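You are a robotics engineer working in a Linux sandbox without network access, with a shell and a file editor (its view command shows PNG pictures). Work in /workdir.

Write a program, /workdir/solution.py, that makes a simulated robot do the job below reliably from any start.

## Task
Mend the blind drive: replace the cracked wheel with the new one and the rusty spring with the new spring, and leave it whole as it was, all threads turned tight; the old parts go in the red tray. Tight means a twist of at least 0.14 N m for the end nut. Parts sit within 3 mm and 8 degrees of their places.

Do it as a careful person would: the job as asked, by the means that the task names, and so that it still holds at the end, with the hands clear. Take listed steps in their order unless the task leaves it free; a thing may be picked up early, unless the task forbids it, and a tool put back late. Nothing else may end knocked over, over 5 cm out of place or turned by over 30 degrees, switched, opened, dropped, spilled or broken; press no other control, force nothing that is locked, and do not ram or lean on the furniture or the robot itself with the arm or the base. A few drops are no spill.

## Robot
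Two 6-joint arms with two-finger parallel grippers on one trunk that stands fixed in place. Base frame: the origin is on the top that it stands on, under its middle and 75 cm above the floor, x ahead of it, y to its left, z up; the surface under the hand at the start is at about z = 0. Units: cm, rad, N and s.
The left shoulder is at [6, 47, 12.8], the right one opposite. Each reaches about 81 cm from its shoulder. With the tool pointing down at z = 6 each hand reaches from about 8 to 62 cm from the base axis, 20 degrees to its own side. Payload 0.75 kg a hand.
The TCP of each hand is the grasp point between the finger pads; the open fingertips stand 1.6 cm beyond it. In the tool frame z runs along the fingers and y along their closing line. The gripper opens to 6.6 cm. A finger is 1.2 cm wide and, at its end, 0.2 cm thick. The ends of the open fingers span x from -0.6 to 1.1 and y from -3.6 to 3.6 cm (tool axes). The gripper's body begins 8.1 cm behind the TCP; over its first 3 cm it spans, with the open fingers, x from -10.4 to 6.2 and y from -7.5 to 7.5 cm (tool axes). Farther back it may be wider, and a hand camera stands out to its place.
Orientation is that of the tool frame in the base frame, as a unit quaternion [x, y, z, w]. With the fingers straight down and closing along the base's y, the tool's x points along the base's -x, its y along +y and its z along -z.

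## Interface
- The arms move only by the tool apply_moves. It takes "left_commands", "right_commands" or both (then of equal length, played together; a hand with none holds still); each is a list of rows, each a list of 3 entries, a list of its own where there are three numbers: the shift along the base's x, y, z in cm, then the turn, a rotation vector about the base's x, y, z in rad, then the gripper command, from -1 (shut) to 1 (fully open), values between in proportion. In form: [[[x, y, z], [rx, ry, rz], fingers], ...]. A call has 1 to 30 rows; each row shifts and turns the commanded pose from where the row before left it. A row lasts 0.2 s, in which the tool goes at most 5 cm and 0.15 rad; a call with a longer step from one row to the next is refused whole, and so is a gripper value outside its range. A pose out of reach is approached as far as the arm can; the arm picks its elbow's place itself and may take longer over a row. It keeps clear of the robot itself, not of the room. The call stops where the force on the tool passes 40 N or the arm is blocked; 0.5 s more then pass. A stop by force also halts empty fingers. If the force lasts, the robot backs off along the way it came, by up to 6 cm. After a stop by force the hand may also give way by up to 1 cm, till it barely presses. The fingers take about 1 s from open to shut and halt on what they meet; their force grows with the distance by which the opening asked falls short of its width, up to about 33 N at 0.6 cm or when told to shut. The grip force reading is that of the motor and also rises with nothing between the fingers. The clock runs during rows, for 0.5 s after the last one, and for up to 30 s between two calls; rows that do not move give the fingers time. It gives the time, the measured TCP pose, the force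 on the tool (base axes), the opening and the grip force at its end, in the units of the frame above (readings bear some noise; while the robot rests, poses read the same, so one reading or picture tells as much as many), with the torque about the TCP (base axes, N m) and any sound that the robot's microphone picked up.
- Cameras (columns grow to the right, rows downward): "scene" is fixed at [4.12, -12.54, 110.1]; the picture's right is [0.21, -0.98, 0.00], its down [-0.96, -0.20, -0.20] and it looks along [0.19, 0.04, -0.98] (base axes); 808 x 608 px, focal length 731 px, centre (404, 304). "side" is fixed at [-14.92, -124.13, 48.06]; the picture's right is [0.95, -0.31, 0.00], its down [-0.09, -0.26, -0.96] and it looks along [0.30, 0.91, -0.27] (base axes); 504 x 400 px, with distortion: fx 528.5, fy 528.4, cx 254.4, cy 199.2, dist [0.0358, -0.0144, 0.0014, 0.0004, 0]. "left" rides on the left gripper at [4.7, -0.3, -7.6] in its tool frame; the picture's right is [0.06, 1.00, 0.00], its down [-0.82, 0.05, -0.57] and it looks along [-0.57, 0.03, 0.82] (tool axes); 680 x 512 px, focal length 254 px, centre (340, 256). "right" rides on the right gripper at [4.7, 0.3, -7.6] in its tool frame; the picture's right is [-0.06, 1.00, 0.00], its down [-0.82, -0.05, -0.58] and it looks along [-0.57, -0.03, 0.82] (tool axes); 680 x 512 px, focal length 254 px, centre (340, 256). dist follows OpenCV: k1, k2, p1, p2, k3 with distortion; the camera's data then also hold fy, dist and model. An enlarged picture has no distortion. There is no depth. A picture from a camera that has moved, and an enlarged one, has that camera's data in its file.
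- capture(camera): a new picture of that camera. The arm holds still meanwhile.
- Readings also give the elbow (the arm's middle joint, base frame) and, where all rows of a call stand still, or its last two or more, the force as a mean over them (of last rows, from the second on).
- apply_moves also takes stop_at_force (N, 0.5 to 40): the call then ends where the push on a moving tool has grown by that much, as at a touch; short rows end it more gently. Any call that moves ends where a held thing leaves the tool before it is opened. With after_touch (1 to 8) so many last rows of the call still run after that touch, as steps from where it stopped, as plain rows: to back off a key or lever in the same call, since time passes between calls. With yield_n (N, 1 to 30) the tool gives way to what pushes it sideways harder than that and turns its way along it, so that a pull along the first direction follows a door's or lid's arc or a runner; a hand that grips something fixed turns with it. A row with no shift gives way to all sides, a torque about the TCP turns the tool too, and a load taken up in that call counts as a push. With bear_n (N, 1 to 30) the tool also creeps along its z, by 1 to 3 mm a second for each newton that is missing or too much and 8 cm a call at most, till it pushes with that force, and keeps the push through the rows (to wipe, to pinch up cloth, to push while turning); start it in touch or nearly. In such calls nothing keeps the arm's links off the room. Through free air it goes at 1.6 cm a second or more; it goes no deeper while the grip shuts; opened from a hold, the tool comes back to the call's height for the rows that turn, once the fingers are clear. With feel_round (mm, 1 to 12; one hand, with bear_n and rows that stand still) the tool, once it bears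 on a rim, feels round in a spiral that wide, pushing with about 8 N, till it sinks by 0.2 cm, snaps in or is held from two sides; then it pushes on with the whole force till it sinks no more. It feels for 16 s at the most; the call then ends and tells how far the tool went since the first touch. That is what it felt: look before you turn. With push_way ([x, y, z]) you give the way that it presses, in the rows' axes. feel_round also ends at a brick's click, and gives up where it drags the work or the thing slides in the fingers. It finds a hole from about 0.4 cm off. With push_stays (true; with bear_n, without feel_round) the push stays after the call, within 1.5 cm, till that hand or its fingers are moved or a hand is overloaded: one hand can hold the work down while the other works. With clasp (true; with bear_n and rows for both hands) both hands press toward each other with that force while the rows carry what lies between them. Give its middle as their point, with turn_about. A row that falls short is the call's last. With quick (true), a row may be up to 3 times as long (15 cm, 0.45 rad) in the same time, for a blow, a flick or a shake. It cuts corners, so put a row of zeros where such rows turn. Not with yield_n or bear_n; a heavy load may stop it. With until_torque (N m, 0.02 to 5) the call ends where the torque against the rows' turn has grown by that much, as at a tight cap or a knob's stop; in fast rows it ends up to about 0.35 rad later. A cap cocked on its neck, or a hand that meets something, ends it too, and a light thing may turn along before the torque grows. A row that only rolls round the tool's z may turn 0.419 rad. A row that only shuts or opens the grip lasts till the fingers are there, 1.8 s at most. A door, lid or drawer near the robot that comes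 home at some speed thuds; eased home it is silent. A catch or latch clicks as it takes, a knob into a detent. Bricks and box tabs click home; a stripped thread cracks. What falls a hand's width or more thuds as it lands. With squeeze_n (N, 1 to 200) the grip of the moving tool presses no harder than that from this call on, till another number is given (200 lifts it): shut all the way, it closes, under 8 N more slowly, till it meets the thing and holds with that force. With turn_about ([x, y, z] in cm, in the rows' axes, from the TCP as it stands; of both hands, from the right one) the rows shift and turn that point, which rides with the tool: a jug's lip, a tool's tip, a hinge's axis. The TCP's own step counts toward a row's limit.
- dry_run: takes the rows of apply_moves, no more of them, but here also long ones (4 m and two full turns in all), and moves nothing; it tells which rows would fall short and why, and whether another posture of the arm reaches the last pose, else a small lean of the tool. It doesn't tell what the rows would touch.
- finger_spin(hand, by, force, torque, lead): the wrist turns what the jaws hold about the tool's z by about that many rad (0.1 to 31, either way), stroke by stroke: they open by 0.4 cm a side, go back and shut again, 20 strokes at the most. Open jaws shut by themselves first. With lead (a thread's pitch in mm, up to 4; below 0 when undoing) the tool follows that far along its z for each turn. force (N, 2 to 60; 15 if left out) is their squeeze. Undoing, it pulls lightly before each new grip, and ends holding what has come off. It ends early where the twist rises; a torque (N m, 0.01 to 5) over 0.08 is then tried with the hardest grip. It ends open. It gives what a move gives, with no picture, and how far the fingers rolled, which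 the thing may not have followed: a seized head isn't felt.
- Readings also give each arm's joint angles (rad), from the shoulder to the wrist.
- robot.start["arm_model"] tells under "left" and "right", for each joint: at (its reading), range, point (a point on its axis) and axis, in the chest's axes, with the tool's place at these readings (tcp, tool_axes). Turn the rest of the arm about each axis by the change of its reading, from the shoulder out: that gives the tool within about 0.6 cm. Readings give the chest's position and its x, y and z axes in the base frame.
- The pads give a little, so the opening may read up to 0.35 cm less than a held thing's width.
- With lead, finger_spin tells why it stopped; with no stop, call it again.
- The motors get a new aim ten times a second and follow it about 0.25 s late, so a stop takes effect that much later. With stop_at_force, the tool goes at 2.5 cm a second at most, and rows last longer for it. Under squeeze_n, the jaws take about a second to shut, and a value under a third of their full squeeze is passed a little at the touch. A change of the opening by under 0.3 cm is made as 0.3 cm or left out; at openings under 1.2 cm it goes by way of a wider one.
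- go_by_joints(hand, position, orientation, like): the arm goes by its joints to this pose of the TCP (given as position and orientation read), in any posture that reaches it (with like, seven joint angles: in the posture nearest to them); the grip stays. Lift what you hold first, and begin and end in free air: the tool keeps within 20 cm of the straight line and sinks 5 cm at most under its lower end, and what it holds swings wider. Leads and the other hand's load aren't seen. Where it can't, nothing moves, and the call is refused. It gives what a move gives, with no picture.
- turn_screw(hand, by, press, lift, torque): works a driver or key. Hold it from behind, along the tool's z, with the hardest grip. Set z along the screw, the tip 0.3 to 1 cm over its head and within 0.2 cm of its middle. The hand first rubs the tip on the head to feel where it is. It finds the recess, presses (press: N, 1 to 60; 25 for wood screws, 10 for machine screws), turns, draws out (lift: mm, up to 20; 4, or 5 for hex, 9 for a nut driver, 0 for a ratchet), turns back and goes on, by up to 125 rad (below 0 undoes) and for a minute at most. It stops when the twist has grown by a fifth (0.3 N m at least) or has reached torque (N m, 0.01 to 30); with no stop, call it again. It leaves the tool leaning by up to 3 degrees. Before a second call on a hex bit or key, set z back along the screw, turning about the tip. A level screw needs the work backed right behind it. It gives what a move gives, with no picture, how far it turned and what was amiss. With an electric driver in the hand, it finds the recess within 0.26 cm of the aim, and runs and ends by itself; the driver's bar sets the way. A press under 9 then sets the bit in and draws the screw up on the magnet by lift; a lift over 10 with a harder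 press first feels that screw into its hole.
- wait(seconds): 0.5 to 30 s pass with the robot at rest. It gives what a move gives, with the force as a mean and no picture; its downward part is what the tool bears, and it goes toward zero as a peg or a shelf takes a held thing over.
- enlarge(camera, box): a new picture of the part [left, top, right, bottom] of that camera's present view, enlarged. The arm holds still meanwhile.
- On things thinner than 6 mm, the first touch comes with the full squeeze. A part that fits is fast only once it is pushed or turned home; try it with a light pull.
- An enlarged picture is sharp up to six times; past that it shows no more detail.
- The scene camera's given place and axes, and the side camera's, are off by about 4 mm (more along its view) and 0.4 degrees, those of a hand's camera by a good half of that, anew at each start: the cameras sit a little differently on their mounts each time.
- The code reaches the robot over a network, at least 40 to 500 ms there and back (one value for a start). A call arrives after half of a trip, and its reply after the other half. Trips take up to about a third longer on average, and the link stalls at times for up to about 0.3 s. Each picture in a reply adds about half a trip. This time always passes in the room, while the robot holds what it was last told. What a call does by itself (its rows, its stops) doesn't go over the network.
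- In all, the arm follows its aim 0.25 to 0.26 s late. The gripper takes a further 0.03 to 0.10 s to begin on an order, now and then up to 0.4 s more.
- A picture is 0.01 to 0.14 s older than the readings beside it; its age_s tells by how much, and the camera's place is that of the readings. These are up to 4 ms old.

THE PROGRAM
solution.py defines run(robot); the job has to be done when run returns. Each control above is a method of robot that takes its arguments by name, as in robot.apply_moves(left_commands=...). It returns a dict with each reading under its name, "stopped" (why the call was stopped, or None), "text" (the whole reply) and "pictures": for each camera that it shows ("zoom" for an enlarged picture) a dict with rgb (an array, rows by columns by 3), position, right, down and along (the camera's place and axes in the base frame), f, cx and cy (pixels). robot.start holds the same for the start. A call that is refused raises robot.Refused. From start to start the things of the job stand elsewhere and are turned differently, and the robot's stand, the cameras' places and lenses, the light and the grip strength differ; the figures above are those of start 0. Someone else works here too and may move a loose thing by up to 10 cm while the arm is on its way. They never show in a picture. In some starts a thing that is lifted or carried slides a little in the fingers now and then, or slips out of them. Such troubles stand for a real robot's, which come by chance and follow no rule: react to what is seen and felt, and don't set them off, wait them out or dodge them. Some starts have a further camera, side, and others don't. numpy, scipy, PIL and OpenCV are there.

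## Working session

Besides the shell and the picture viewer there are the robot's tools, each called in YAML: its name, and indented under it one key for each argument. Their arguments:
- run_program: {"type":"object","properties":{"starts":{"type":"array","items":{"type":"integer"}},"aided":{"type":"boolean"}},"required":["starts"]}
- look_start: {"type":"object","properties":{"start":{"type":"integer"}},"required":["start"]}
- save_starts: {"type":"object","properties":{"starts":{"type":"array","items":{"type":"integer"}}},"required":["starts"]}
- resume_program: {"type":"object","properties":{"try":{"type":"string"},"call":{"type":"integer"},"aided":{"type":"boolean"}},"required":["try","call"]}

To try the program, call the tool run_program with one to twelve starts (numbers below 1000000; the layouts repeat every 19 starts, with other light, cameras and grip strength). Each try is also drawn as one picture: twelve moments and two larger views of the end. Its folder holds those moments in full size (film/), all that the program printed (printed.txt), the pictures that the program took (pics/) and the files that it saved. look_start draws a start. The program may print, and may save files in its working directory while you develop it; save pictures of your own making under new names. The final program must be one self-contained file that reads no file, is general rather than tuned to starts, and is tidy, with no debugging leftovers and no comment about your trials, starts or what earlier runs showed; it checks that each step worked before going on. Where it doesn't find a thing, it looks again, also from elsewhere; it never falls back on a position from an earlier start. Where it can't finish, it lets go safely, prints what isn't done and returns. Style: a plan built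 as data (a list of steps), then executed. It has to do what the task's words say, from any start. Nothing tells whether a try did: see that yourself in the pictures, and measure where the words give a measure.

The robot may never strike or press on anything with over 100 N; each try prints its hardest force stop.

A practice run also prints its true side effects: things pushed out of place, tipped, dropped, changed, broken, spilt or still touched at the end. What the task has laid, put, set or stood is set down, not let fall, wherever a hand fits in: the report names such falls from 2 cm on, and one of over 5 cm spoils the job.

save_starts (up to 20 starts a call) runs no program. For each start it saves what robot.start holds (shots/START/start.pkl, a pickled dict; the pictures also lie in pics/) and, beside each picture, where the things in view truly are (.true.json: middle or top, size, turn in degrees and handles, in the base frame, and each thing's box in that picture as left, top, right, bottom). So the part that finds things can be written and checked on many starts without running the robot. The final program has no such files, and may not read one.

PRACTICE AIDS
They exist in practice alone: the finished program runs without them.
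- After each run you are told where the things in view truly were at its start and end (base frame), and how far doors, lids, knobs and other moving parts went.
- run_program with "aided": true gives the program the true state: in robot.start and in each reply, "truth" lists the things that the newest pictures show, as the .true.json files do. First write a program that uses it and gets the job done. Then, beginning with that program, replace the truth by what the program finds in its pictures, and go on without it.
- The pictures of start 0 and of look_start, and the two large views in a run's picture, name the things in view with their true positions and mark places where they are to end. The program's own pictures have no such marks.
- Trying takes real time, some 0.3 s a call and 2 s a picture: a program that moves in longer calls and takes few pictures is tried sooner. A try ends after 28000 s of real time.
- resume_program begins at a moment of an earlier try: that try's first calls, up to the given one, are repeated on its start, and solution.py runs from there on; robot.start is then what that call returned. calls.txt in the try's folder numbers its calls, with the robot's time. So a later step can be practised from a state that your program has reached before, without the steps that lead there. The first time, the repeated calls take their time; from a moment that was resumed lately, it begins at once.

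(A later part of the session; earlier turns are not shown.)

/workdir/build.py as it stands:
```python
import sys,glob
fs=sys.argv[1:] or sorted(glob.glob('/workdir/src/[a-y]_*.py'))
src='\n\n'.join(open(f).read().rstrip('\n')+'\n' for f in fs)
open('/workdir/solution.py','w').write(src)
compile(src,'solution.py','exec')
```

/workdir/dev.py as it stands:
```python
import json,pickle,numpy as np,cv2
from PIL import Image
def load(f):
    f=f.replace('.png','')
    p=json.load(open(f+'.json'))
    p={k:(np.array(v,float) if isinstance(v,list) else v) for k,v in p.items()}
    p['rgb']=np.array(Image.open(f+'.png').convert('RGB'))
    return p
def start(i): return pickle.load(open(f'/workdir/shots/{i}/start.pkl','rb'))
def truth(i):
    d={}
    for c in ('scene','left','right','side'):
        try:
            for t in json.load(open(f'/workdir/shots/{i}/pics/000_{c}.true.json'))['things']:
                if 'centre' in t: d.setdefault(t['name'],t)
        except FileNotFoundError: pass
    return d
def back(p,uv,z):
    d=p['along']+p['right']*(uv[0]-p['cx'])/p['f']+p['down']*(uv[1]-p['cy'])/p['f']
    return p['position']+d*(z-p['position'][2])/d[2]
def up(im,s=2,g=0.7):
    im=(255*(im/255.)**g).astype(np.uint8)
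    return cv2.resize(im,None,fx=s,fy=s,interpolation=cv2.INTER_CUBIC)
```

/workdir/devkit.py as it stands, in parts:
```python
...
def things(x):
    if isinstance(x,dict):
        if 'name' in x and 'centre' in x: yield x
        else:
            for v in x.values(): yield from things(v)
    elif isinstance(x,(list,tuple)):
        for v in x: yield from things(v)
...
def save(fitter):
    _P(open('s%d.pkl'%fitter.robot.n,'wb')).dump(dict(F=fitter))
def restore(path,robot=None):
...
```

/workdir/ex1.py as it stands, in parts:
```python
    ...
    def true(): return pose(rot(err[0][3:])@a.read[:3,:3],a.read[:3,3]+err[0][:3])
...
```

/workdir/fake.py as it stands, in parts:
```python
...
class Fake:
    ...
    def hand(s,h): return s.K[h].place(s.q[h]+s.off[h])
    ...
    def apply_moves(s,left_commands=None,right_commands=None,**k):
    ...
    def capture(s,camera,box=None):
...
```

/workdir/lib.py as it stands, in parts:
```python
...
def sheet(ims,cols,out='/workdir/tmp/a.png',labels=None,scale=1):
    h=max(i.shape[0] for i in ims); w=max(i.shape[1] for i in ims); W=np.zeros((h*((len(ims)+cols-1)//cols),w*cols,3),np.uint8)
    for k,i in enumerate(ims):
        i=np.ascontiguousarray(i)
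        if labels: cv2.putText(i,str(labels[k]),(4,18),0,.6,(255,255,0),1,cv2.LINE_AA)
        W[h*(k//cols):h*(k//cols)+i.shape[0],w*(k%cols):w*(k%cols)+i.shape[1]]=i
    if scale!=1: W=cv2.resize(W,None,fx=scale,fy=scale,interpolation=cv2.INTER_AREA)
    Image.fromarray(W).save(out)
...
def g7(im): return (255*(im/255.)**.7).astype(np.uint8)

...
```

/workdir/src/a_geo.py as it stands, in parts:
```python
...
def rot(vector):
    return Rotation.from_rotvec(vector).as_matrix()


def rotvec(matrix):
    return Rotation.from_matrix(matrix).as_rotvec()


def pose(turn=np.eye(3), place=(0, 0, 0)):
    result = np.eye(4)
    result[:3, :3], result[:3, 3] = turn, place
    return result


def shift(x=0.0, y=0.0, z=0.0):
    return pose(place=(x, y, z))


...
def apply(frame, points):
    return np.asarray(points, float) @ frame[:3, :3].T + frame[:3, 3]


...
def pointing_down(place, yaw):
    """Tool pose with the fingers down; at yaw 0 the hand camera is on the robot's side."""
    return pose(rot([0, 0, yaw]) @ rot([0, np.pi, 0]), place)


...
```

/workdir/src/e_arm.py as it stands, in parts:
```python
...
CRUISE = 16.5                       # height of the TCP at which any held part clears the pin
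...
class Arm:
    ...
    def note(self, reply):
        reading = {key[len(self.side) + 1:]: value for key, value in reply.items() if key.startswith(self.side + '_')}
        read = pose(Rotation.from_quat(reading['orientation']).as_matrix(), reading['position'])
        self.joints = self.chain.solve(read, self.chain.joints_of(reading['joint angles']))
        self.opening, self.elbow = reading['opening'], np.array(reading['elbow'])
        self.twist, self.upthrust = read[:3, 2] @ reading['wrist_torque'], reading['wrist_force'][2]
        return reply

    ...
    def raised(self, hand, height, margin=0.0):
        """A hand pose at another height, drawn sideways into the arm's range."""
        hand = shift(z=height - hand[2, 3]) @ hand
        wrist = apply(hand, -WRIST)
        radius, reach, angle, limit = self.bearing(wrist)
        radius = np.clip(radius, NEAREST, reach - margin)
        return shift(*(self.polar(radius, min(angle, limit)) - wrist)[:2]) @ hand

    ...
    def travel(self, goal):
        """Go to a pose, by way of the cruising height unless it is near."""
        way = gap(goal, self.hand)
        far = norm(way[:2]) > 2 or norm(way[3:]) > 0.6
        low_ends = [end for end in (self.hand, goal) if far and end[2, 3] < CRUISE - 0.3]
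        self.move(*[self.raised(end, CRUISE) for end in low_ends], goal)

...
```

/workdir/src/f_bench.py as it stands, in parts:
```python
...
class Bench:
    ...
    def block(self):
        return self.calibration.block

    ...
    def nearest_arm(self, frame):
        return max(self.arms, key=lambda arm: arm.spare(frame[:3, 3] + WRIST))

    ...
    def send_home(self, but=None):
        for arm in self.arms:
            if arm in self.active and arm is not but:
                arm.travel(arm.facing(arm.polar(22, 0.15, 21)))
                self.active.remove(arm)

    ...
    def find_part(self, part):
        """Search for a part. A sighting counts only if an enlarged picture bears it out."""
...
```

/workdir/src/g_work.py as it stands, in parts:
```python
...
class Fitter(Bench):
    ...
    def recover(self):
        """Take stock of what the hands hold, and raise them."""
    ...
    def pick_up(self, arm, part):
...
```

View /workdir/runs/026_start9501/film.png

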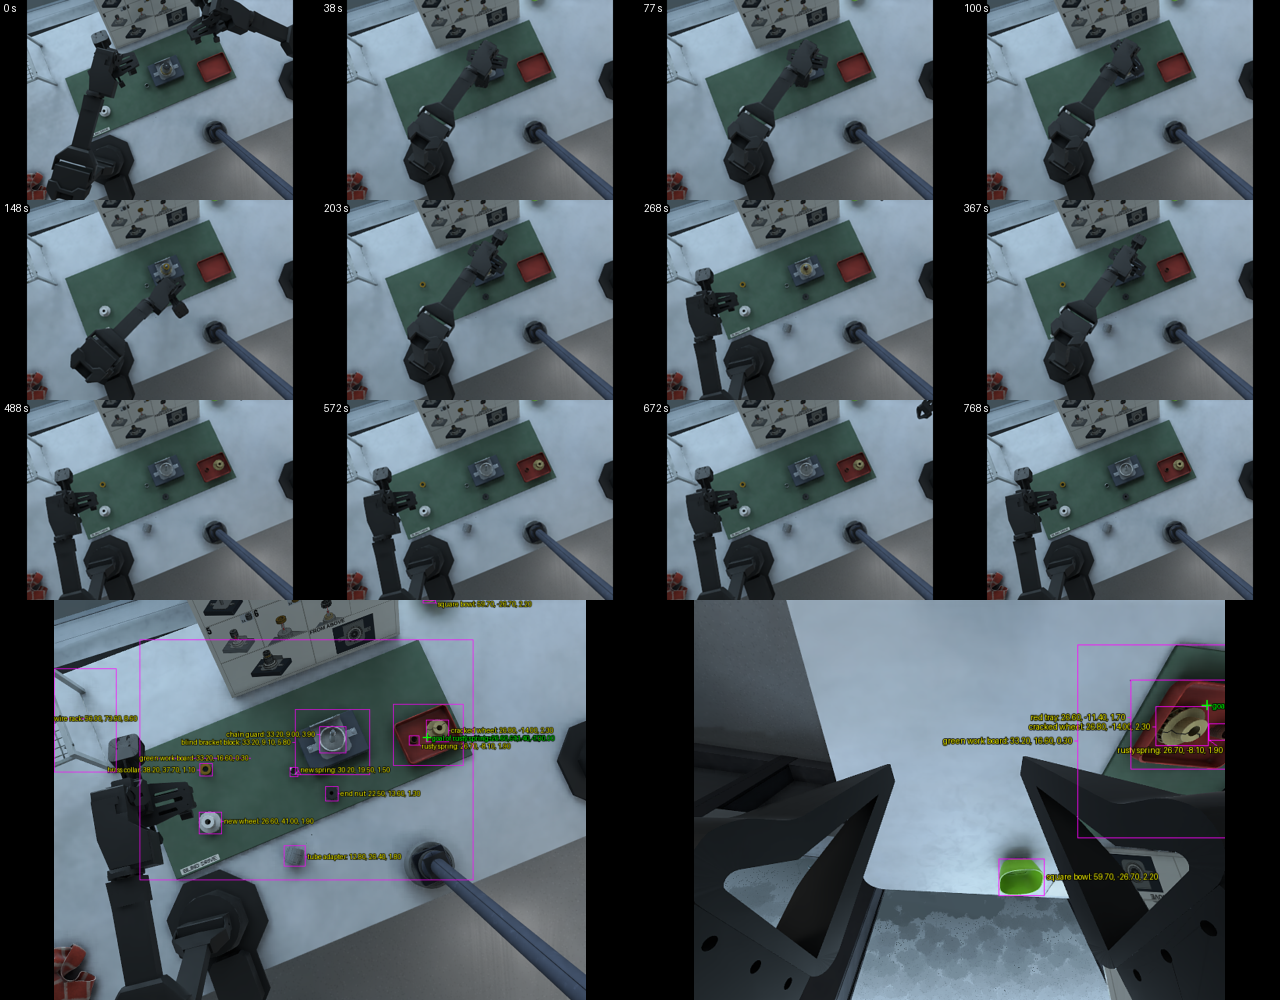

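```bash
cd /workdir && sed -n 128,200p runs/026_start9501/calls.txt | cut -c1-150 | tr '\n' ';' && python3 - <<'EOF'
from lib import *
import os
d='/workdir/runs/026_start9501/pics/'
names=['165','166','167','168','169','170','171','172','199','200','201','203']
ims=[g7(np.array(Image.open(d+n+'_zoom.png').convert('RGB'))) for n in names]
sheet(ims,4,labels=names,scale=.55)
EOF
```

```text
128 213.8 s apply_moves;129 215.2 s apply_moves;130 215.3 s enlarge;131 215.7 s capture;132 219.8 s apply_moves;133 221.2 s apply_moves;134 222.2 s apply_moves;135 223.8 s apply_moves;136 224.6 s go_by_joints;137 227.6 s apply_moves;138 232.8 s apply_moves;139 232.9 s enlarge;140 233.6 s enlarge;141 233.9 s enlarge;142 234.2 s enlarge;143 234.5 s enlarge;144 235.1 s enlarge;145 235.7 s enlarge;146 236.0 s enlarge;147 238.1 s apply_moves;148 238.1 s enlarge;149 241.5 s apply_moves;150 241.6 s enlarge;151 244.1 s apply_moves;152 244.1 s enlarge;153 246.6 s apply_moves;154 246.6 s enlarge;155 250.0 s apply_moves;156 250.1 s enlarge;157 253.4 s apply_moves;158 255.0 s apply_moves;159 255.1 s enlarge;160 258.6 s apply_moves;161 258.6 s enlarge;162 261.1 s apply_moves;163 261.2 s enlarge;164 263.6 s apply_moves;165 263.7 s enlarge;166 267.1 s apply_moves;167 267.2 s enlarge;168 268.5 s apply_moves;169 271.5 s apply_moves;170 271.6 s enlarge;171 272.3 s enlarge;172 272.6 s enlarge;173 277.2 s apply_moves;174 277.3 s enlarge;175 279.3 s apply_moves;176 280.5 s apply_moves;177 281.7 s apply_moves;178 282.7 s apply_moves;179 284.2 s apply_moves;180 285.6 s apply_moves;181 287.2 s apply_moves;182 288.8 s apply_moves;183 290.4 s apply_moves;184 292.0 s apply_moves;185 292.1 s enlarge;186 292.4 s capture;187 296.4 s apply_moves;188 298.4 s apply_moves;189 299.8 s apply_moves;190 301.0 s apply_moves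;191 302.2 s apply_moves;192 302.9 s apply_moves;193 304.1 s apply_moves;194 305.5 s apply_moves;195 306.8 s apply_moves;196 306.9 s enlarge;197 312.8 s apply_moves;198 317.1 s apply_moves;199 317.2 s capture;200 317.6 s enlarge;
```

View /workdir/tmp/a.png

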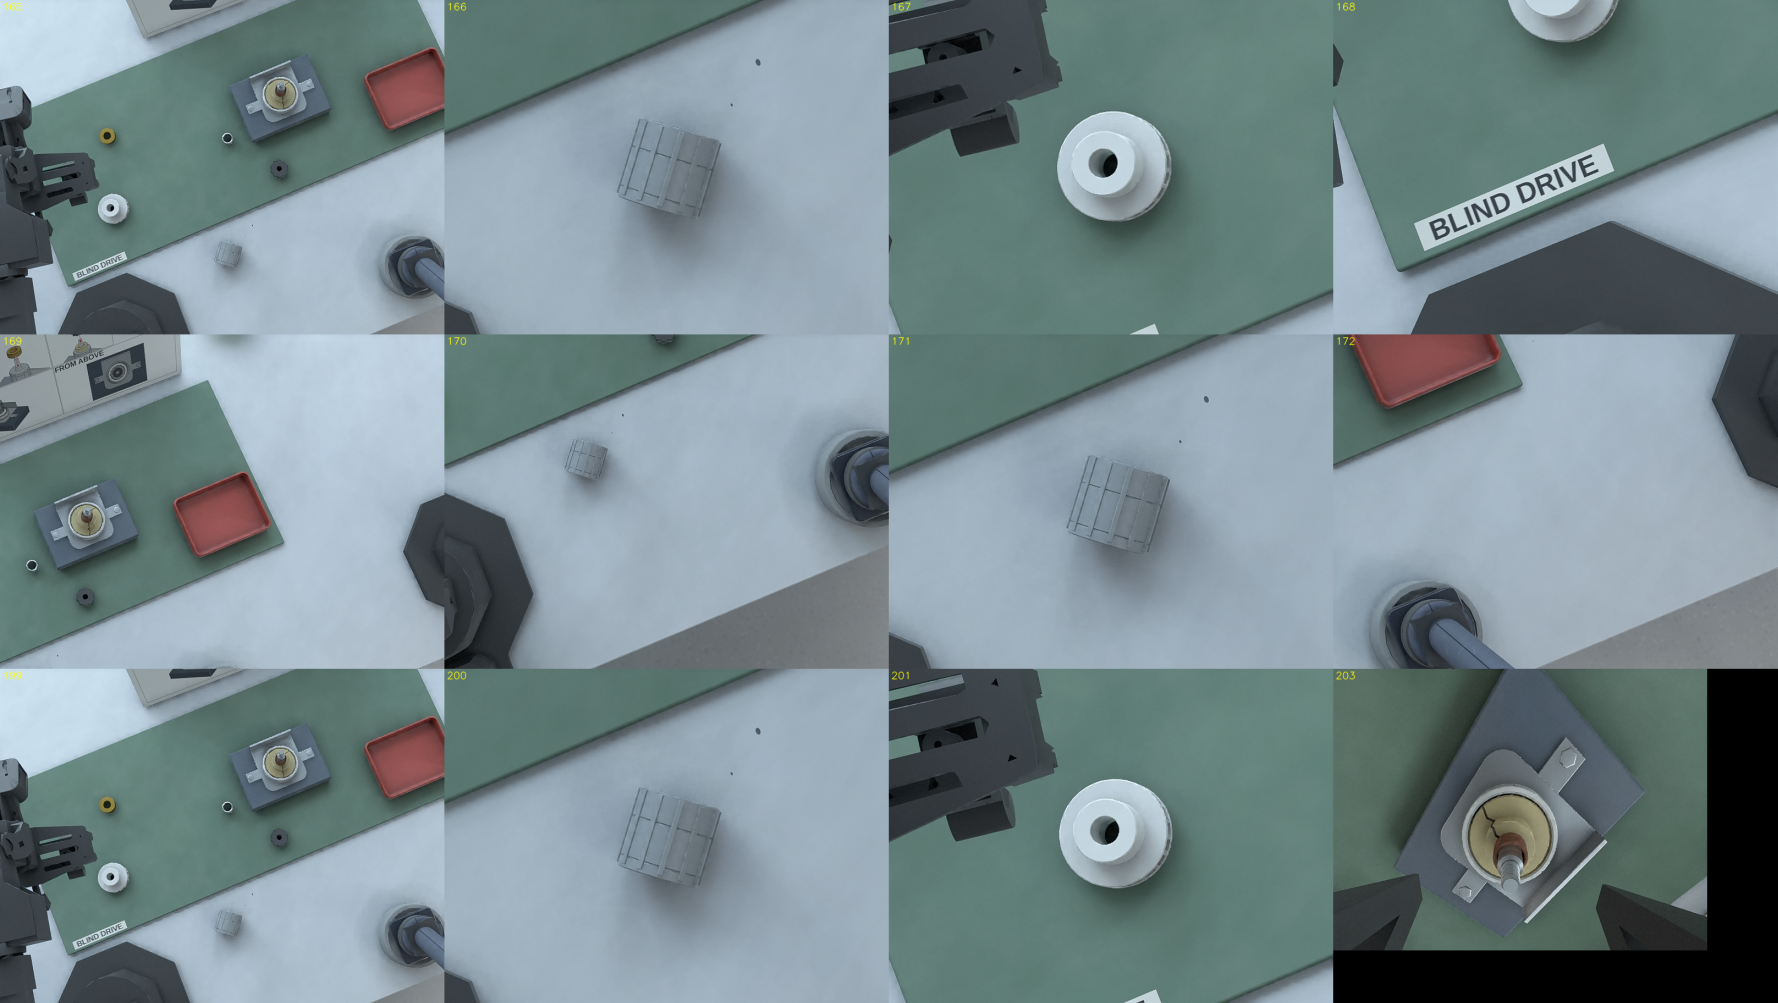

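```bash
cd /workdir && for f in runs/*/trace.txt; do if grep -q "left the tool" $f; then echo "== $f"; grep -n -B3 -A1 "left the tool" $f | cut -c1-210; grep -A14 "left the tool" $f | grep "see .*\(inspect\|find_part\|see_on_pin\)" | cut -c1-130 | head -3; fi; done 2>/dev/null | head -150
```

```text
== runs/021_start4999/trace.txt
105-[95] l fingers (0,) 2.45
106-[96] l move [35.77 11.55 11.47] touch miss [ 0.1 -0.7 -2.6  0.3  0.4 -0. ] F [ 0. -0. -4.] open 2.45
107-[97] l move [35.77 11.55 13.08] touch miss [ 0.3 -1.1 -2.6  0.1  0.3  0.1] F [-0.  0. -2.] open 2.54
108:[98]    STOP stopped in row 1 (left hand): the held thing left the tool; the commanded pose is now the measured one
109-[98] l move [35.77 11.55 14.69] touch miss [  0.5  -1.  -17.3  -0.    0.3  -0. ] F [-0.  0. -2.] open 0.78
--
300-[263] l fingers (0,) 2.7
301-[264] l move [24.41 36.23  7.54]  miss [-1.3 -0.2  3.2 -0.3 -0.4 -0.3] F [-0.  0. -3.] open 2.7
302-[264] ===== new wheel hand -> pin
303:[265]    STOP stopped in row 5 (left hand): the held thing left the tool; the commanded pose is now the measured one
304-[265] l move [35.55 11.22 16.34]  miss [-109.4  240.1   -0.6   -0.    -0.3   28.7] F [1. 0. 0.] open 0.0
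--
484-[426] l fingers (0,) 2.5
485-[427] l move [22.54 13.24  6.29]  miss [-0.2  0.3 -0.9  0.1  0.1 -0. ] F [-1.  0. -3.] open 2.5
486-[427] ===== brass collar hand -> pin
487:[428]    STOP stopped in row 16 (left hand): the held thing left the tool; the commanded pose is now the measured one
488-[428] l move [35.57 11.2  16.42]  miss [-39.9   7.    1.4   0.    0.1 -26.5] F [ 1. -2.  0.] open 0.0
[104]    see brass collar see_on_pin 0.74 192 at [35.85 11.51  8.21] tilt [-0.6  0.2] off [ 0.1 -0.1 -0.3 -0.2 -0.6  0. ]
[106]    see brass collar see_on_pin 0.76 195 at [35.85 11.49  8.2 ] tilt [-0.2  0.2] off [-0.  -0.  -0.1 -0.2 -0.2  0. ]
[271]    see new wheel find_part 0.90 252 at [24.65 37.17  0.68] tilt [-0.1 -0.6] off [-0.6 -0.2  0.3  0.6 -0.1 -0. ]
== runs/021_start5001/trace.txt
238-[213] l move [24.51 24.08  7.5 ]  miss [-0.8  0.8  1.1  0.  -0.  -0.2] F [-1.  1. -2.] open 2.7
239-[213] ===== new wheel hand -> pin
240-[214]    spot [23.2  7.6  0.6]
241:[215]    STOP stopped in row 17 (left hand): the held thing left the tool; the commanded pose is now the measured one
242-[215] l move [23.17  7.64  7.98]  miss [-0.2 -1.  -2.8  0.1  0.1 -0.1] F [ 0. -1.  1.] open 1.27
[222]    see new wheel find_part 0.94 263 at [22.03  7.63  0.71] tilt [ 0.  -0.2] off [-0.5 -0.2  1.2  0.2  0.   0. ]
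[222]    see new wheel find_part 0.94 263 at [22.03  7.63  0.72] tilt [ 0.  -0.2] off [ -0.5  -0.2   1.3 -10.8  -6.3   0. ]
[224]    see new wheel inspect 0.84 225 at [22.52  7.42  0.69] tilt [-0.2 -0.2] off [ 4.4 -2.3  1.   0.2 -0.2 -0. ]
== runs/021_start5002/trace.txt
113-[100] ===== brass collar hand -> table
114-[102] r move [ 27.76 -43.7   21.  ]  miss [ 0.9 -0.2  4.3  0.2 -1.   0.4] F [3. 1. 0.] open 2.47
115-[103]    spot [ 37.6 -14.4   0.6]
116:[104]    STOP stopped in row 20 (right hand): the held thing left the tool; the commanded pose is now the measured one
117-[104] r move [ 37.66 -14.36   6.95]  miss [-2.3 -2.  -7.4 -0.7  0.6  0.3] F [0. 1. 2.] open 0.0
[115]    see brass collar find_part 0.81 251 at [ 37.11 -14.08   0.  ] tilt [ 0.2 -0.4] off [ 2.   0.3 -4.7  0.4  0.2  0. ]
[115]    see brass collar find_part 0.81 251 at [ 37.12 -14.08  -0.03] tilt [ 0.1 -0.4] off [  2.2   0.3  -5.  -10.5  -6.2   0.1]
== runs/021_start5004/trace.txt
172-[151] ===== rusty spring hand -> tray
173-[152]    spot [29.2 -2.8  0.6]
174-[153] l move [29.22 -2.73  7.  ]  miss [-0.4 -1.5 -0.3  0.2  0.2 -0.1] F [0. 0. 3.] open 1.66
175:[154]    STOP stopped in row 7 (left hand): the held thing left the tool; the commanded pose is now the measured one
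176-[154] l move [29.22 -2.73  3.5 ]  miss [ 1.2 -0.5  5.5 -0.6 -0.2  0.1] F [-1.  2.  2.] open 0.0
[161]    see rusty spring find_part 0.84 147 at [28.64 -2.53  0.43] tilt [ 0.7 -0.1] off [ 0.4 -0.2 -1.2  0.1  0.7 -0. ]
[166]    see rusty spring inspect 0.74 126 at [28.98 -3.02  0.85] tilt [ 0.5 -0. ] off [ 3.9 -5.1  3.   0.   0.5 -0. ]
== runs/021_start5008/trace.txt
466-[405] l fingers (0,) 2.73
467-[406] l move [25.83 15.21  6.36]  miss [-0.2  0.1  1.9 -0.3 -0.1  0.2] F [ 0. -0. -3.] open 2.73
468-[406] ===== end nut hand -> pin
469:[407]    STOP stopped in row 7 (left hand): the held thing left the tool; the commanded pose is now the measured one
470-[407] l move [37.65  9.26 16.34]  miss [-106.    54.2   -1.1    0.    -0.1  -34.8] F [-0.  1.  0.] open 0.0
[413]    see end nut find_part 0.79 204 at [25.06 14.92  0.4 ] tilt [-2.9 -1.8] off [ 0.7  0.6 -2.3  1.9 -2.9 -1.7]
[413]    see end nut find_part 0.73 218 at [25.53 15.12 -0.15] tilt [-14.4  -6. ] off [ 5.4  2.6 -7.8  5.4 -2.1  3.5]
[415]    see end nut inspect 0.84 210 at [25.88 14.79  0.63] tilt [-0.4  0.2] off [ 8.9 -0.7 -0.  -0.2 -0.4  1.9]
```

```bash
cd /workdir && grep -l "left the tool" runs/*/printed.txt | wc -l; grep -H "left the tool\|not in the fingers" runs/*/printed.txt | cut -c1-140; ls runs | wc -l; cat fake.py
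```

```text
10
runs/019_start184/printed.txt:   STOP 82 stopped in row 7 (left hand): the held thing left the tool; the commanded pose is now the measured 
runs/019_start184/printed.txt:end nut: the left arm was stopped: stopped in row 7 (left hand): the held thing left the tool; the commanded p
runs/019_start204/printed.txt:   STOP 299 stopped in row 5 (right hand): the held thing left the tool; the commanded pose is now the measure
runs/019_start204/printed.txt:cracked wheel: the right arm was stopped: stopped in row 5 (right hand): the held thing left the tool; the com
runs/019_start284/printed.txt:   STOP 298 stopped in row 14 (left hand): the held thing left the tool; the commanded pose is now the measure
runs/019_start284/printed.txt:cracked wheel: the left arm was stopped: stopped in row 14 (left hand): the held thing left the tool; the comm
runs/021_start4999/printed.txt:brass collar: the left arm was stopped: stopped in row 1 (left hand): the held thing left the tool; the comma
runs/021_start4999/printed.txt:new wheel: the left arm was stopped: stopped in row 5 (left hand): the held thing left the tool; the commande
runs/021_start4999/printed.txt:brass collar: the left arm was stopped: stopped in row 16 (left hand): the held thing left the tool; the comm
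runs/021_start5001/printed.txt:new wheel: the left arm was stopped: stopped in row 17 (left hand): the held thing left the tool; the command
runs/021_start5002/printed.txt:brass collar: the right arm was stopped: stopped in row 20 (right hand): the held thing left the tool; the co
runs/021_start5002/printed.txt:brass collar: it is not in the fingers
runs/021_start5004/printed.txt:rusty spring: the left arm was stopped: stopped in row 7 (left hand): the held thing left the tool; the comma
runs/021_start5008/printed.txt:end nut: the left arm was stopped: stopped in row 7 (left hand): the held thing left the tool; the commanded 
runs/026_start9501/printed.txt:tube adapter: the left arm was stopped: stopped in row 4 (left hand): the held thing left the tool; the comma
runs/026_start9502/printed.txt:brass collar: the left arm was stopped: stopped in row 1 (left hand): the held thing left the tool; the comma
87
# offline stand-in: fake.py start [event ...]; events: move:NAME:call:dx:dy  slip:NAME:z  slide:NAME
import sys,os,shutil,types,time; sys.path.insert(0,'/workdir')
from lib import *
rng=np.random.default_rng(int(os.environ.get('SEED',0)))
def ring(r,z,d=0,n=40):
    t=np.arange(n)*2*np.pi/n; R=r+d*np.cos(10*t); return np.c_[R*np.cos(t),R*np.sin(t),z+0*t]
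def rect(x0,x1,y0,y1,z): return np.array([(x0,y0,z),(x1,y0,z),(x1,y1,z),(x0,y1,z)],float)
def loft(lo,hi,ilo=None,ihi=None):
    F=[[hi]+([ihi] if ihi is not None else []),[lo]+([ilo] if ilo is not None else [])]
    for a,b in((lo,hi),(ilo,ihi)):
        if a is not None: F+=[[np.array([a[k-1],a[k],b[k],b[k-1]])] for k in range(len(a))]
    return F
def tube(r,l,h,b=0): return loft(ring(r,l),ring(r,h),*((ring(b,l),ring(b,h)) if b else ()))
def box(x0,x1,y0,y1,l,h): return loft(rect(x0,x1,y0,y1,l),rect(x0,x1,y0,y1,h))
MESH={WHEEL:tube(2.397,.05,1,.633)+tube(1.347,1,2.6,.633),SPRING:tube(.88,.26,1.6,.68),ADAPTER:loft(ring(1.809,0),ring(1.768,3.5),ring(1.45,0),ring(.647,3.5)),
 COLLAR:tube(1.298,.03,.85,.626),NUT:loft(ring(1.408,.085,.08,80),ring(1.313,1.415,.075,80),ring(.429,.085),ring(.429,1.4))}
COL={'cracked wheel':(150,145,105),'new wheel':(170,185,200),'rusty spring':(80,50,40),'new spring':(130,150,160),'tube adapter':(105,120,128),'brass collar':(130,120,55),'end nut':(50,58,62)}
BLOCK=[(box(-6.94,6.94,-4.94,4.94,0.06,2.13),(40,52,72)),(box(-3.587,3.587,-3.594,4.125,2.45,2.46)+box(-3.587,3.587,4.125,4.389,2.2,4.458)+box(-5.776,5.776,-.795,.795,2.42,2.428),(110,125,140)),
 (tube(2.844,2.5,3.914,2.5),(170,185,195)),(tube(.6,2.5,8.4)+tube(.42,8.4,10.17)+tube(.304,10.17,10.28),(140,155,170))]
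TRAY=loft(rect(-6.5,6.5,-5,5,0),rect(-6.5,6.5,-5,5,2.2),rect(-6.1,6.1,-4.6,4.6,0),rect(-6.1,6.1,-4.6,4.6,2.2))+box(-6.1,6.1,-4.6,4.6,0,.4)
def render(cam,f,c,size,things):
    W,H=size; im=np.full((H,W,3),(130,148,166),np.float32); Z=np.full((H,W),1e9,np.float32); V=inv(cam); L=V[:3,:3]@unit(np.array([.3,.2,1.]))
    for T,faces,col in things:
        M=V@T
        for face in faces:
            P=[apply(M,p) for p in face]
            if P[0][:,2].min()<1:
                if len(P)>1 or P[0][:,2].max()<1: continue
                Q=[]
                for a,b in zip(np.roll(P[0],1,0),P[0]):
                    if (a[2]<1)!=(b[2]<1): Q.append(a+(b-a)*(1-a[2])/(b[2]-a[2]))
                    if b[2]>=1: Q.append(b)
                P=[np.array(Q)]
            px=[c+f*p[:,:2]/p[:,2:] for p in P]; lo=np.maximum(np.floor(px[0].min(0)),0).astype(int); hi=np.minimum(np.ceil(px[0].max(0))+1,size).astype(int)
            if (hi<=lo).any(): continue
            k=len(P[0]); n=unit(np.cross(P[0][k//3]-P[0][0],P[0][2*k//3]-P[0][0])); m=np.zeros((hi[1]-lo[1],hi[0]-lo[0]),np.uint8)
            cv2.fillPoly(m,[np.round((p-lo)*16).astype(np.int32) for p in px],1,8,4)
            d=(n@P[0][0])/(n[0]*(np.arange(lo[0],hi[0])-c[0])[None]/f+n[1]*(np.arange(lo[1],hi[1])-c[1])[:,None]/f+n[2]+1e-9)
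            z=Z[lo[1]:hi[1],lo[0]:hi[0]]; ok=(m>0)&(d<z)&(d>0); z[ok]=d[ok]; im[lo[1]:hi[1],lo[0]:hi[0]][ok]=np.array(col)*(.5+.5*abs(n@L))
    return im
class Fake:
    class Refused(Exception): pass
    def __init__(s,i,events):
        s.start=start(i); s.n=0; s.t=0; s.pics=0; s.events=[e.split(':') for e in events]; s.A={h:Arm(s,h) for h in('left','right')}
        s.K={h:a.chain for h,a in s.A.items()}; s.q={h:a.joints for h,a in s.A.items()}; s.cmd={h:s.K[h].tool for h in s.K}; s.g={h:6.6 for h in s.K}; s.held={h:None for h in s.K}
        s.off={h:rng.normal(size=6)*np.radians([.6,.6,.6,2.5,2.5,2]) for h in s.K}; s.twist=0
        s.T={'block':trT(i,'blind bracket block'),'tray':trT(i,'red tray')}; s.shape={n:sh for n,sh,_,_ in PARTS}
        try: s.mat=trT(i,'green work board')
        except IndexError: s.mat=shift(28.2,-.7)@spin(np.radians(-93))
        for n,sh,_,on in PARTS:
            if on: s.T[n]=s.T['block']@shift(z=sh.seat)
            else: s.T[n]=shift(*tr(i,n)['centre'][:2],0); s.T[n][2,3]=s.support(n,s.T[n])
        if tr(i,'new wheel')['tilt']>5: s.T['new wheel']=s.T['new wheel']@pose(rot([0,-.24,0]))
        s.turned=0.
    def hand(s,h): return s.K[h].place(s.q[h]+s.off[h])
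    def support(s,n,T):
        b=(inv(s.T['block'])@T)[:3,3]; r=norm(b[:2])
        if r<.3: return MAT+s.shape[n].seat+(NUT.run if n=='end nut' else 0)
        if r<1.5 and b[2]>9: return MAT+PIN_TOP
        if (abs((inv(s.T['tray'])@T)[:2,3])<(6,4.5)).all(): return 1.
        return MAT*(abs((inv(s.mat)@T)[:2,3])<(35,15)).all()
    def engaged(s): return s.turned<NUT.run/PITCH*2*np.pi
    def step(s,h):
        K=s.K[h]; a=K.solve(s.cmd[h],s.q[h]); assert abs(a[5])<3.054 and a[2]>.1 and a[0]<1.34,(a,s.cmd[h]); old=s.q[h]
        a=K.solve(s.cmd[h]@pose(rot(rng.normal(size=3)*.002)),a)-np.array([0,-18,-8,0,-2,0])*1e-3; b=np.array([6.5,11,8,2,2,6])*1e-3
        s.q[h]=np.clip(old,a-b,a+b); s.twist=0
        if s.held[h]:
            n,G=s.held[h]; T=s.hand(h)@G; want=max(s.support(n,T),T[2,3]); d=(s.q[h]-old)[5]
            on=norm((T-s.T['block'])[:2,3])<.5
            if n=='end nut' and on and (s.engaged() or d<-.02 and T[2,3]<MAT+NUT.seat+NUT.run+.1):
                if s.turned+d<-.5: d=-.5-s.turned; s.q[h][5]=old[5]+d; s.twist=.4+min((old[5]+d-a[5])*15,.3)
                s.turned=min(s.turned+d,NUT.run/PITCH*2*np.pi+.01); s.twist=s.twist or -np.sign(d)*(.07+max(-s.turned,0)*.66); want=MAT+NUT.seat+s.turned*PITCH/2/np.pi
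            if abs(want-T[2,3])>1e-6: s.q[h]=K.solve(shift(z=want-T[2,3])@K.place(s.q[h]),s.q[h])
            s.T[n]=s.hand(h)@G
            if n=='end nut' and s.engaged(): s.T[n]=shift(*s.T['block'][:2,3],want)@upright(pose(s.T[n][:3,:3]))
            for e in s.events:
                if e[0]=='slip' and e[1]==n and s.T[n][2,3]>float(e[2]) and (len(e)<4 or not on):
                    s.events.remove(e); s.drop(h,1.5*(not on)); s.g[h]=0; print('** slip',n,s.T[n][:3,3]); return 'a held thing left the tool'
                if e[0]=='slide' and e[1]==n and s.T[n][2,3]>12: s.events.remove(e); s.held[h]=(n,shift(.1,0,.3)@pose(rot([0,.15,0]))@G); print('** slide',n)
        H=s.hand(h); assert H[2,3]>1.3,H
        P=np.vstack([apply(s.T['block'],BLOCK_POINTS),apply(s.T['tray'],TRAY_POINTS),TRUNK_POINTS]); p=apply(inv(H),P)
        if norm((H-s.T['block'])[:2,3])>1 and min(norm(p-np.clip(p,*bx),axis=1).min() for bx in gripper_boxes(s.g[h]))<1e-6: print('!! touch',h,s.n,H[:3,3])
        if norm(s.hand('left')[:3,3]-s.hand('right')[:3,3])<20: print('!! hands close',s.n)
    def drop(s,h,scatter=0):
        n,G=s.held[h]; s.held[h]=None; T=upright(s.T[n]); T[:2,3]+=rng.normal(size=2)*scatter
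        if not(n=='end nut' and s.engaged()):
            z=s.support(n,T)
            if T[2,3]-z>.5: print('!! fall',n,round(T[2,3]-z,1))
            T[2,3]=z
        if norm((T-s.T['block'])[:2,3])<.3: T[:2,3]=s.T['block'][:2,3]
        s.T[n]=T
    def fingers(s,h,o):
        if s.held[h]:
            if o>s.g[h]: s.drop(h); s.g[h]=o
            return
        s.g[h]=o
        for n,sh in s.shape.items():
            G=inv(s.hand(h))@s.T[n]
            c=apply(G,(0,0,sh.tip+.3+.6*lean_of(inv(G))))
            if o<sh.width and abs(c[0])<.6 and abs(c[1])<.8 and abs(c[2]-1.33)<.4:
                if abs(c[:2]).max()>.25: print('!! off-centre grip',n,c)
                G[1,3]=0; s.held[h]=(n,G); s.g[h]=sh.width
    def reply(s,stopped=None):
        s.n+=1; r=dict(stopped=stopped,text='',time_s=s.t)
        for e in list(s.events):
            if e[0]=='move' and s.n>=int(e[2]):
                s.events.remove(e); M=shift(float(e[3]),float(e[4])); print('** moved',e)
                for n in s.shape:
                    if n!=e[1] and e[1] in('block','tray') and norm((s.T[n]-s.T[e[1]])[:2,3])<5 and s.T[n][2,3]<11 and not any(x and x[0]==n for x in s.held.values()): s.T[n]=M@s.T[n]
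                s.T[e[1]]=M@s.T[e[1]]
        for h in s.K:
            T=s.K[h].place(s.q[h]); q=s.q[h]
            r.update({h+'_position':T[:3,3],h+'_orientation':Rotation.from_matrix(T[:3,:3]).as_quat(),h+'_joint angles':np.insert(q*s.K[h].signs,2,0),h+'_opening':s.g[h],h+'_wrist_torque':(-T[:3,2]*s.twist).tolist(),h+'_wrist_force':[0,0,0],h+'_gripper_force':0,h+'_elbow':s.elbow(h)})
        return r
    def elbow(s,h):
        K=s.K[h]; F=np.eye(4)
        for k in(0,1): R=rot(K.axes[k]*(s.q[h]-K.rest)[k]); F=F@pose(R,K.points[k]-R@K.points[k])
        return apply(F,K.points[2])
    def apply_moves(s,left_commands=None,right_commands=None,**k):
        assert set(k)<={'squeeze_n','until_torque'}
        for h,rows in(('left',left_commands),('right',right_commands)):
            if rows is None: continue
            assert 1<=len(rows)<=30; json.dumps(rows); s.t+=.8
            for d,w,g in rows:
                assert norm(d)<=5 and (norm(w)<=.15 or norm(w)<=.419 and norm(np.cross(w,s.cmd[h][:3,2]))<.002) and -1<=g<=1,(d,w,g)
                s.cmd[h]=pose(rot(w)@s.cmd[h][:3,:3],s.cmd[h][:3,3]+d); s.fingers(h,3.3*(g+1)); stop=s.step(h); s.t+=.2
                if s.twist>k.get('until_torque',9)+.07: stop='torque'
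                if stop: s.cmd[h]=s.K[h].place(s.q[h]); return s.reply(stop)
        return s.reply()
    def go_by_joints(s,hand,position,orientation): s.cmd[hand]=pose(Rotation.from_quat(orientation).as_matrix(),position); s.step(hand); return s.reply()
    def wait(s,**k): return s.reply()
    def capture(s,camera,box=None):
        d=dict(s.start['pictures'][camera]); size=np.array(d['rgb'].shape[1::-1]); s.n+=1; s.pics+=1
        if camera in s.K:
            T=s.K[camera].place(s.q[camera])@inv(s.A[camera].told_mount); d.update(position=T[:3,3],right=T[:3,0],down=T[:3,1],along=T[:3,2]); cam=s.hand(camera)@inv(s.A[camera].mount)
        else: cam=shift(.6,-.6)@Picture.of(d).camera
        if box:
            b=np.array(box,float); assert (b[:2]>=0).all() and (b[2:]<=size).all(); k=(size/(b[2:]-b[:2])).min(); size=np.round((b[2:]-b[:2])*k).astype(int)
            d.update(f=d['f']*k,cx=(d['cx']-b[0])*k,cy=(d['cy']-b[1])*k)
        things=[(s.mat,globals()['box'](-35,35,-15,15,0,.6),(57,83,77)),(s.T['tray'],TRAY,(115,42,40)),(np.eye(4),tube(5.5,0,5),(70,75,85))]+[(s.T['block'],m,c) for m,c in BLOCK]+[(s.T[n],MESH[sh],COL[n]) for n,sh in s.shape.items()]
        from scipy.spatial import ConvexHull
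        for h,a in s.A.items():
            for B in [apply(s.hand(h),(b-b.mean(0))*.93+b.mean(0)) for b in finger_bodies(s.g[h])]+([] if h==camera else [np.vstack([p+corners((-3,)*3,(3,)*3) for p in pq]) for W in [[a.shoulder,s.elbow(h),apply(s.hand(h),(0,0,-20)),apply(s.hand(h),(0,0,-10))]] for pq in zip(W,W[1:])]):
                things.append((np.eye(4),[[B[t]] for t in ConvexHull(B).simplices],(35,38,42)))
        im=render(cam,2*d['f'],np.array([d['cx'],d['cy']])*2-.5,size*2,things); im=cv2.resize(im,None,fx=.5,fy=.5,interpolation=cv2.INTER_AREA)
        d['rgb']=np.clip(im+rng.normal(size=im.shape),0,255).astype(np.uint8)
        return dict(pictures={camera:d,'zoom':d})
    enlarge=capture
if __name__=='__main__':
    out='/tmp/fk'+sys.argv[1]; shutil.rmtree(out,ignore_errors=True); os.makedirs(out); os.chdir(out)
    m=types.ModuleType('sol'); sys.modules['sol']=m; exec(compile(open('/workdir/solution.py').read(),'/workdir/solution.py','exec'),m.__dict__)
    f=Fake(int(sys.argv[1]),sys.argv[2:]); t0=time.time(); m.run(f)
    print('calls',f.n,'pictures',f.pics,'sim %.0f s'%f.t,'real %.0f s'%(time.time()-t0),'nut turned %.2f'%f.turned)
    print('; '.join('%s %s'%(n,(inv(f.T['tray' if n[0] in'cr' else 'block'])@f.T[n])[:3,3].round(2)) for n in f.shape))
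```

```bash
cd /workdir && cat tmp/probe.py; cat runs/025_start7617/said.txt; python3 - <<'EOF'
import json,pickle
t=json.load(open('/workdir/shots/0/pics/000_scene.true.json'))
print([x for x in t['things'] if x['name'] in('tube adapter','new spring')])
s=pickle.load(open('/workdir/shots/0/start.pkl','rb'))
m=s['arm_model']['left']; print(m['range']); print(m['point']); print(m['at'])
EOF
grep -h "find_part" runs/02[15]*/trace.txt | awk '{print $3,$4,$6}' | sort | awk '{k=$1" "$2; a[k]=a[k]" "$3} END{for(k in a) print k":"a[k]}'
```

```text
def run(robot):
    F=restore('/workdir/runs/021_start5004/s242.pkl',robot)
    F.carry_out(F.parts['new wheel'],'pin')
[0 0s] end nut pin -> table
[5 9s] end nut pin -> table
[6 9s] end nut pin -> table
[78 130s] end nut hand -> table
[90 149s] brass collar pin -> table
[102 166s] brass collar hand -> table
[116 184s] tube adapter pin -> table
[129 203s] tube adapter hand -> table
[142 219s] rusty spring pin -> tray
[155 238s] rusty spring hand -> tray
[166 252s] rusty spring table -> tray
[178 278s] rusty spring hand -> tray
[191 300s] cracked wheel pin -> tray
[210 332s] cracked wheel hand -> tray
[221 346s] cracked wheel table -> tray
[230 366s] cracked wheel hand -> tray
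[242 383s] new wheel unknown -> pin
[245 386s] new wheel table -> pin
[253 400s] new wheel hand -> pin
[284 438s] new wheel likely pin -> pin
[286 438s] new spring unknown -> pin
[289 443s] new spring table -> pin
[297 455s] new spring hand -> pin
[322 485s] new spring likely pin -> pin
[324 486s] tube adapter table -> pin
[332 498s] tube adapter hand -> pin
[360 532s] tube adapter likely pin -> pin
[362 533s] brass collar table -> pin
[370 546s] brass collar hand -> pin
[389 569s] brass collar likely pin -> pin
[391 570s] end nut table -> pin
[399 582s] end nut hand -> pin
[414 600s] end nut likely pin -> pin
[416 601s] end nut pin -> tight
[{'name': 'new spring', 'centre': [26.2, -0.7, 1.5], 'size': [1.8, 1.8, 1.8], 'yaw': 13.0, 'tilt': 0, 'foot_top_z': [0.6, 2.4], 'box': [347, 289, 359, 303]}, {'name': 'tube adapter', 'centre': [37.3, 15.5, 6.5], 'size': [3.6, 3.6, 3.6], 'yaw': -89.0, 'tilt': 0, 'foot_top_z': [4.8, 8.3], 'box': [246, 181, 275, 210]}]
[[-3.05433, 3.05433], [-1.81514, 1.22173], [0.0, 0.0], [0.03491, 3.10669], [-3.05433, 3.05433], [-1.8326, 2.19911], [-3.05433, 3.05433]]
[[6.0, 47.0, -4.8], [6.0, 47.0, 0.0], [6.0, 47.0, 0.0], [9.83, 45.76, 30.32], [28.85, 39.59, 30.47], [38.36, 36.5, 30.55], [38.15, 36.57, 20.08]]
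[0.31364, -0.06388, 0.0, 1.62717, -0.00017, 1.59977, 0.31172]
new wheel: 0.11 0.12 0.12 0.13 0.16 0.16 0.16 0.17 0.17 0.19 0.19 0.20 0.21 0.21 0.21 0.21 0.21 0.21 0.21 0.22 0.22 0.22 0.22 0.23 0.23 0.23 0.23 0.24 0.24 0.25 0.25 0.25 0.25 0.28 0.75 0.76 0.79 0.80 0.81 0.82 0.82 0.82 0.83 0.83 0.84 0.84 0.84 0.84 0.85 0.85 0.85 0.86 0.87 0.87 0.87 0.87 0.88 0.88 0.88 0.88 0.88 0.88 0.88 0.89 0.89 0.89 0.89 0.89 0.89 0.89 0.90 0.90 0.90 0.90 0.90 0.90 0.91 0.91 0.91 0.91 0.91 0.91 0.91 0.91 0.91 0.92 0.92 0.92 0.94 0.94 0.94 0.94
brass collar: 0.79 0.80 0.81 0.81
tube adapter: 0.54 0.62
end nut: 0.73 0.79
new spring: 0.17 0.20 0.24 0.25 0.25 0.26 0.27 0.45 0.47 0.49 0.51 0.51 0.52 0.54 0.57 0.58 0.58 0.60 0.62 0.64 0.64 0.66 0.66 0.66 0.66 0.66 0.68 0.68 0.68 0.71 0.72 0.73
rusty spring: 0.78 0.78 0.82 0.84
```

```bash
cd /workdir && python3 - <<'EOF'
from lib import *
d='/workdir/runs/026_start9501/pics/'
names=['174','177','179','181','183','187']
ims=[g7(np.array(Image.open(d+n+'_zoom.png').convert('RGB'))) for n in names]
sheet(ims,3,out='/workdir/tmp/b.png',labels=names,scale=.8)
EOF
```

```text
(no output)
```

View /workdir/tmp/b.png

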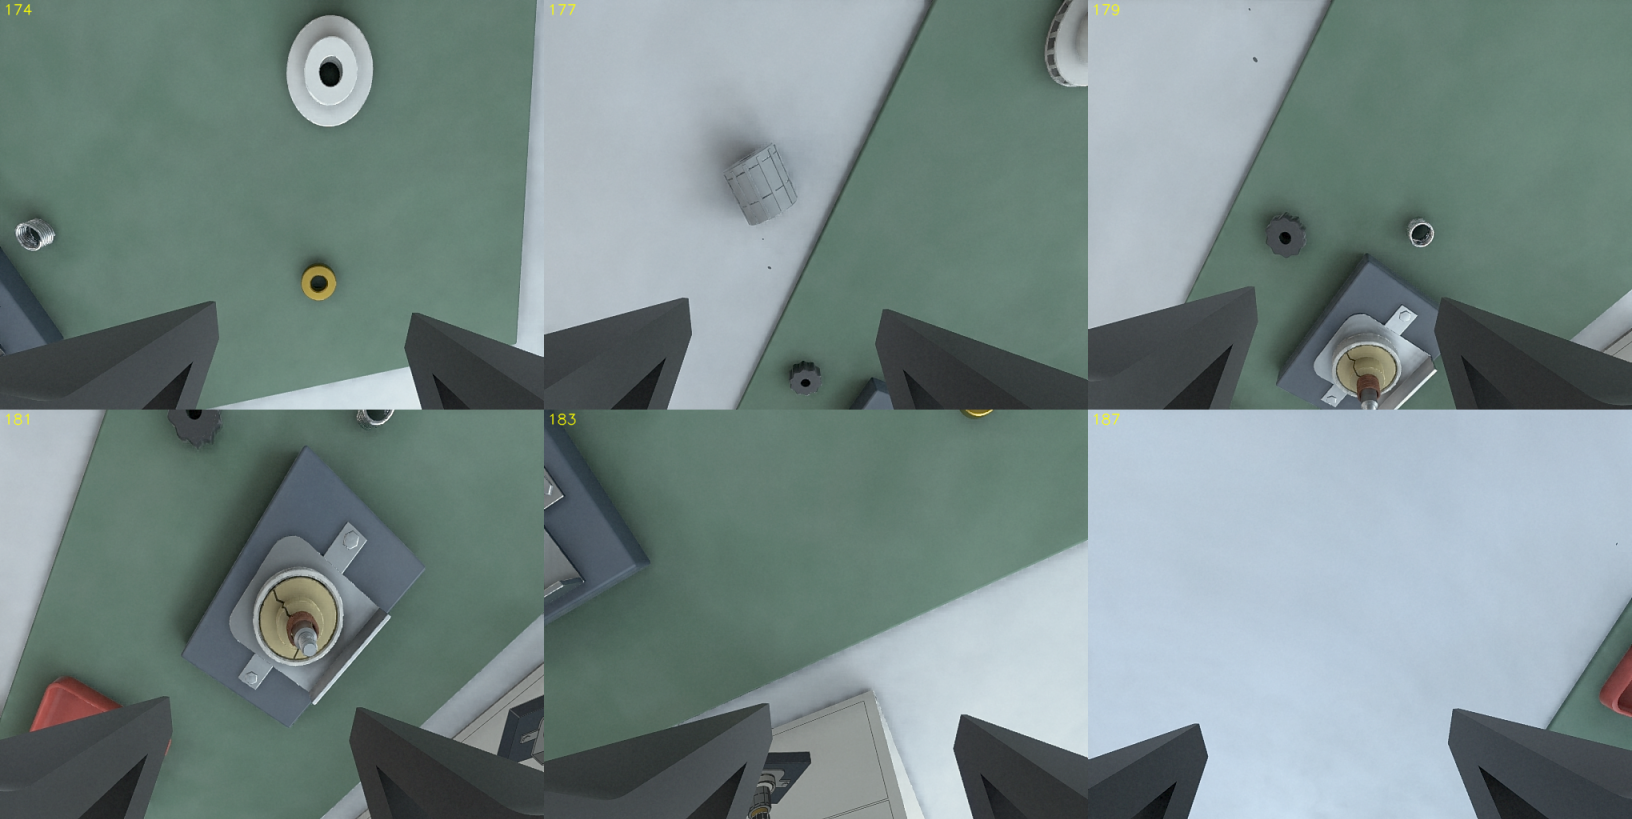

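```bash
cd /workdir && cat > tmp/drop.py <<'EOF'
def run(robot):
    import time
    F=restore('/workdir/runs/025_start7617/s242.pkl',robot)
    rng=np.random.default_rng(int(time.time()))
    arm=F.nearest_arm(F.block); live=['tube adapter','new spring','new wheel','end nut','brass collar']
    for n in ('new wheel','new spring'): F.find_part(F.parts[n])
    for k in range(22):
        if not live: break
        name=live[k%len(live)]; part=F.parts[name]
        try:
            F.pick_up(F.nearest_arm(part.pose),part); arm=[a for a in F.arms if a.load][0]
            r=rng.uniform(0,9); a=rng.uniform(0,2*np.pi); u=np.array([np.cos(a),np.sin(a),0]); sgn=rng.choice([-1,1])
            at=F.block[:3,3]+r*u; at[2]=CRUISE
            arm.travel(arm.raised(pointing_down(at-sgn*5*u,rotvec((arm.hand@pose(rot([0,np.pi,0])))[:3,:3])[2]),CRUISE))
            g=2*(part.shape.width+1)/6.6-1; d=(sgn*2*u).tolist()
            arm.note(F.robot.apply_moves(**{arm.side+'_commands':[[d,[0,0,0],-1]]+[[d,[0,0,0],g]]*4})); arm.aim=None; arm.load=None; arm.asked=6.6
            F.send_home()
            rep=F.robot.capture(camera='scene'); T={t['name']:t for t in things(rep['truth'])}
        except Trouble as t:
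            print(name,'trouble',t); live.remove(name); F.recover(); continue
        t=T.get(name)
        if t is None: print(name,'r %.1f'%r,'unseen',F.robot.n); live.remove(name); part.place='unknown'; continue
        b=apply(inv(F.block),t['centre'])
        print(name,'r %.1f'%r,'->',b.round(1),'tilt',t['tilt'],'call',F.robot.n)
        part.place,part.pose='table',shift(*t['centre'][:2],t['foot_top_z'][0])
        if t['tilt']>20 or t['foot_top_z'][0]>1.3: live.remove(name)
        save(F)
EOF
python3 build.py src/[a-y]_*.py devkit.py tmp/drop.py
```

```text
(no output)
```

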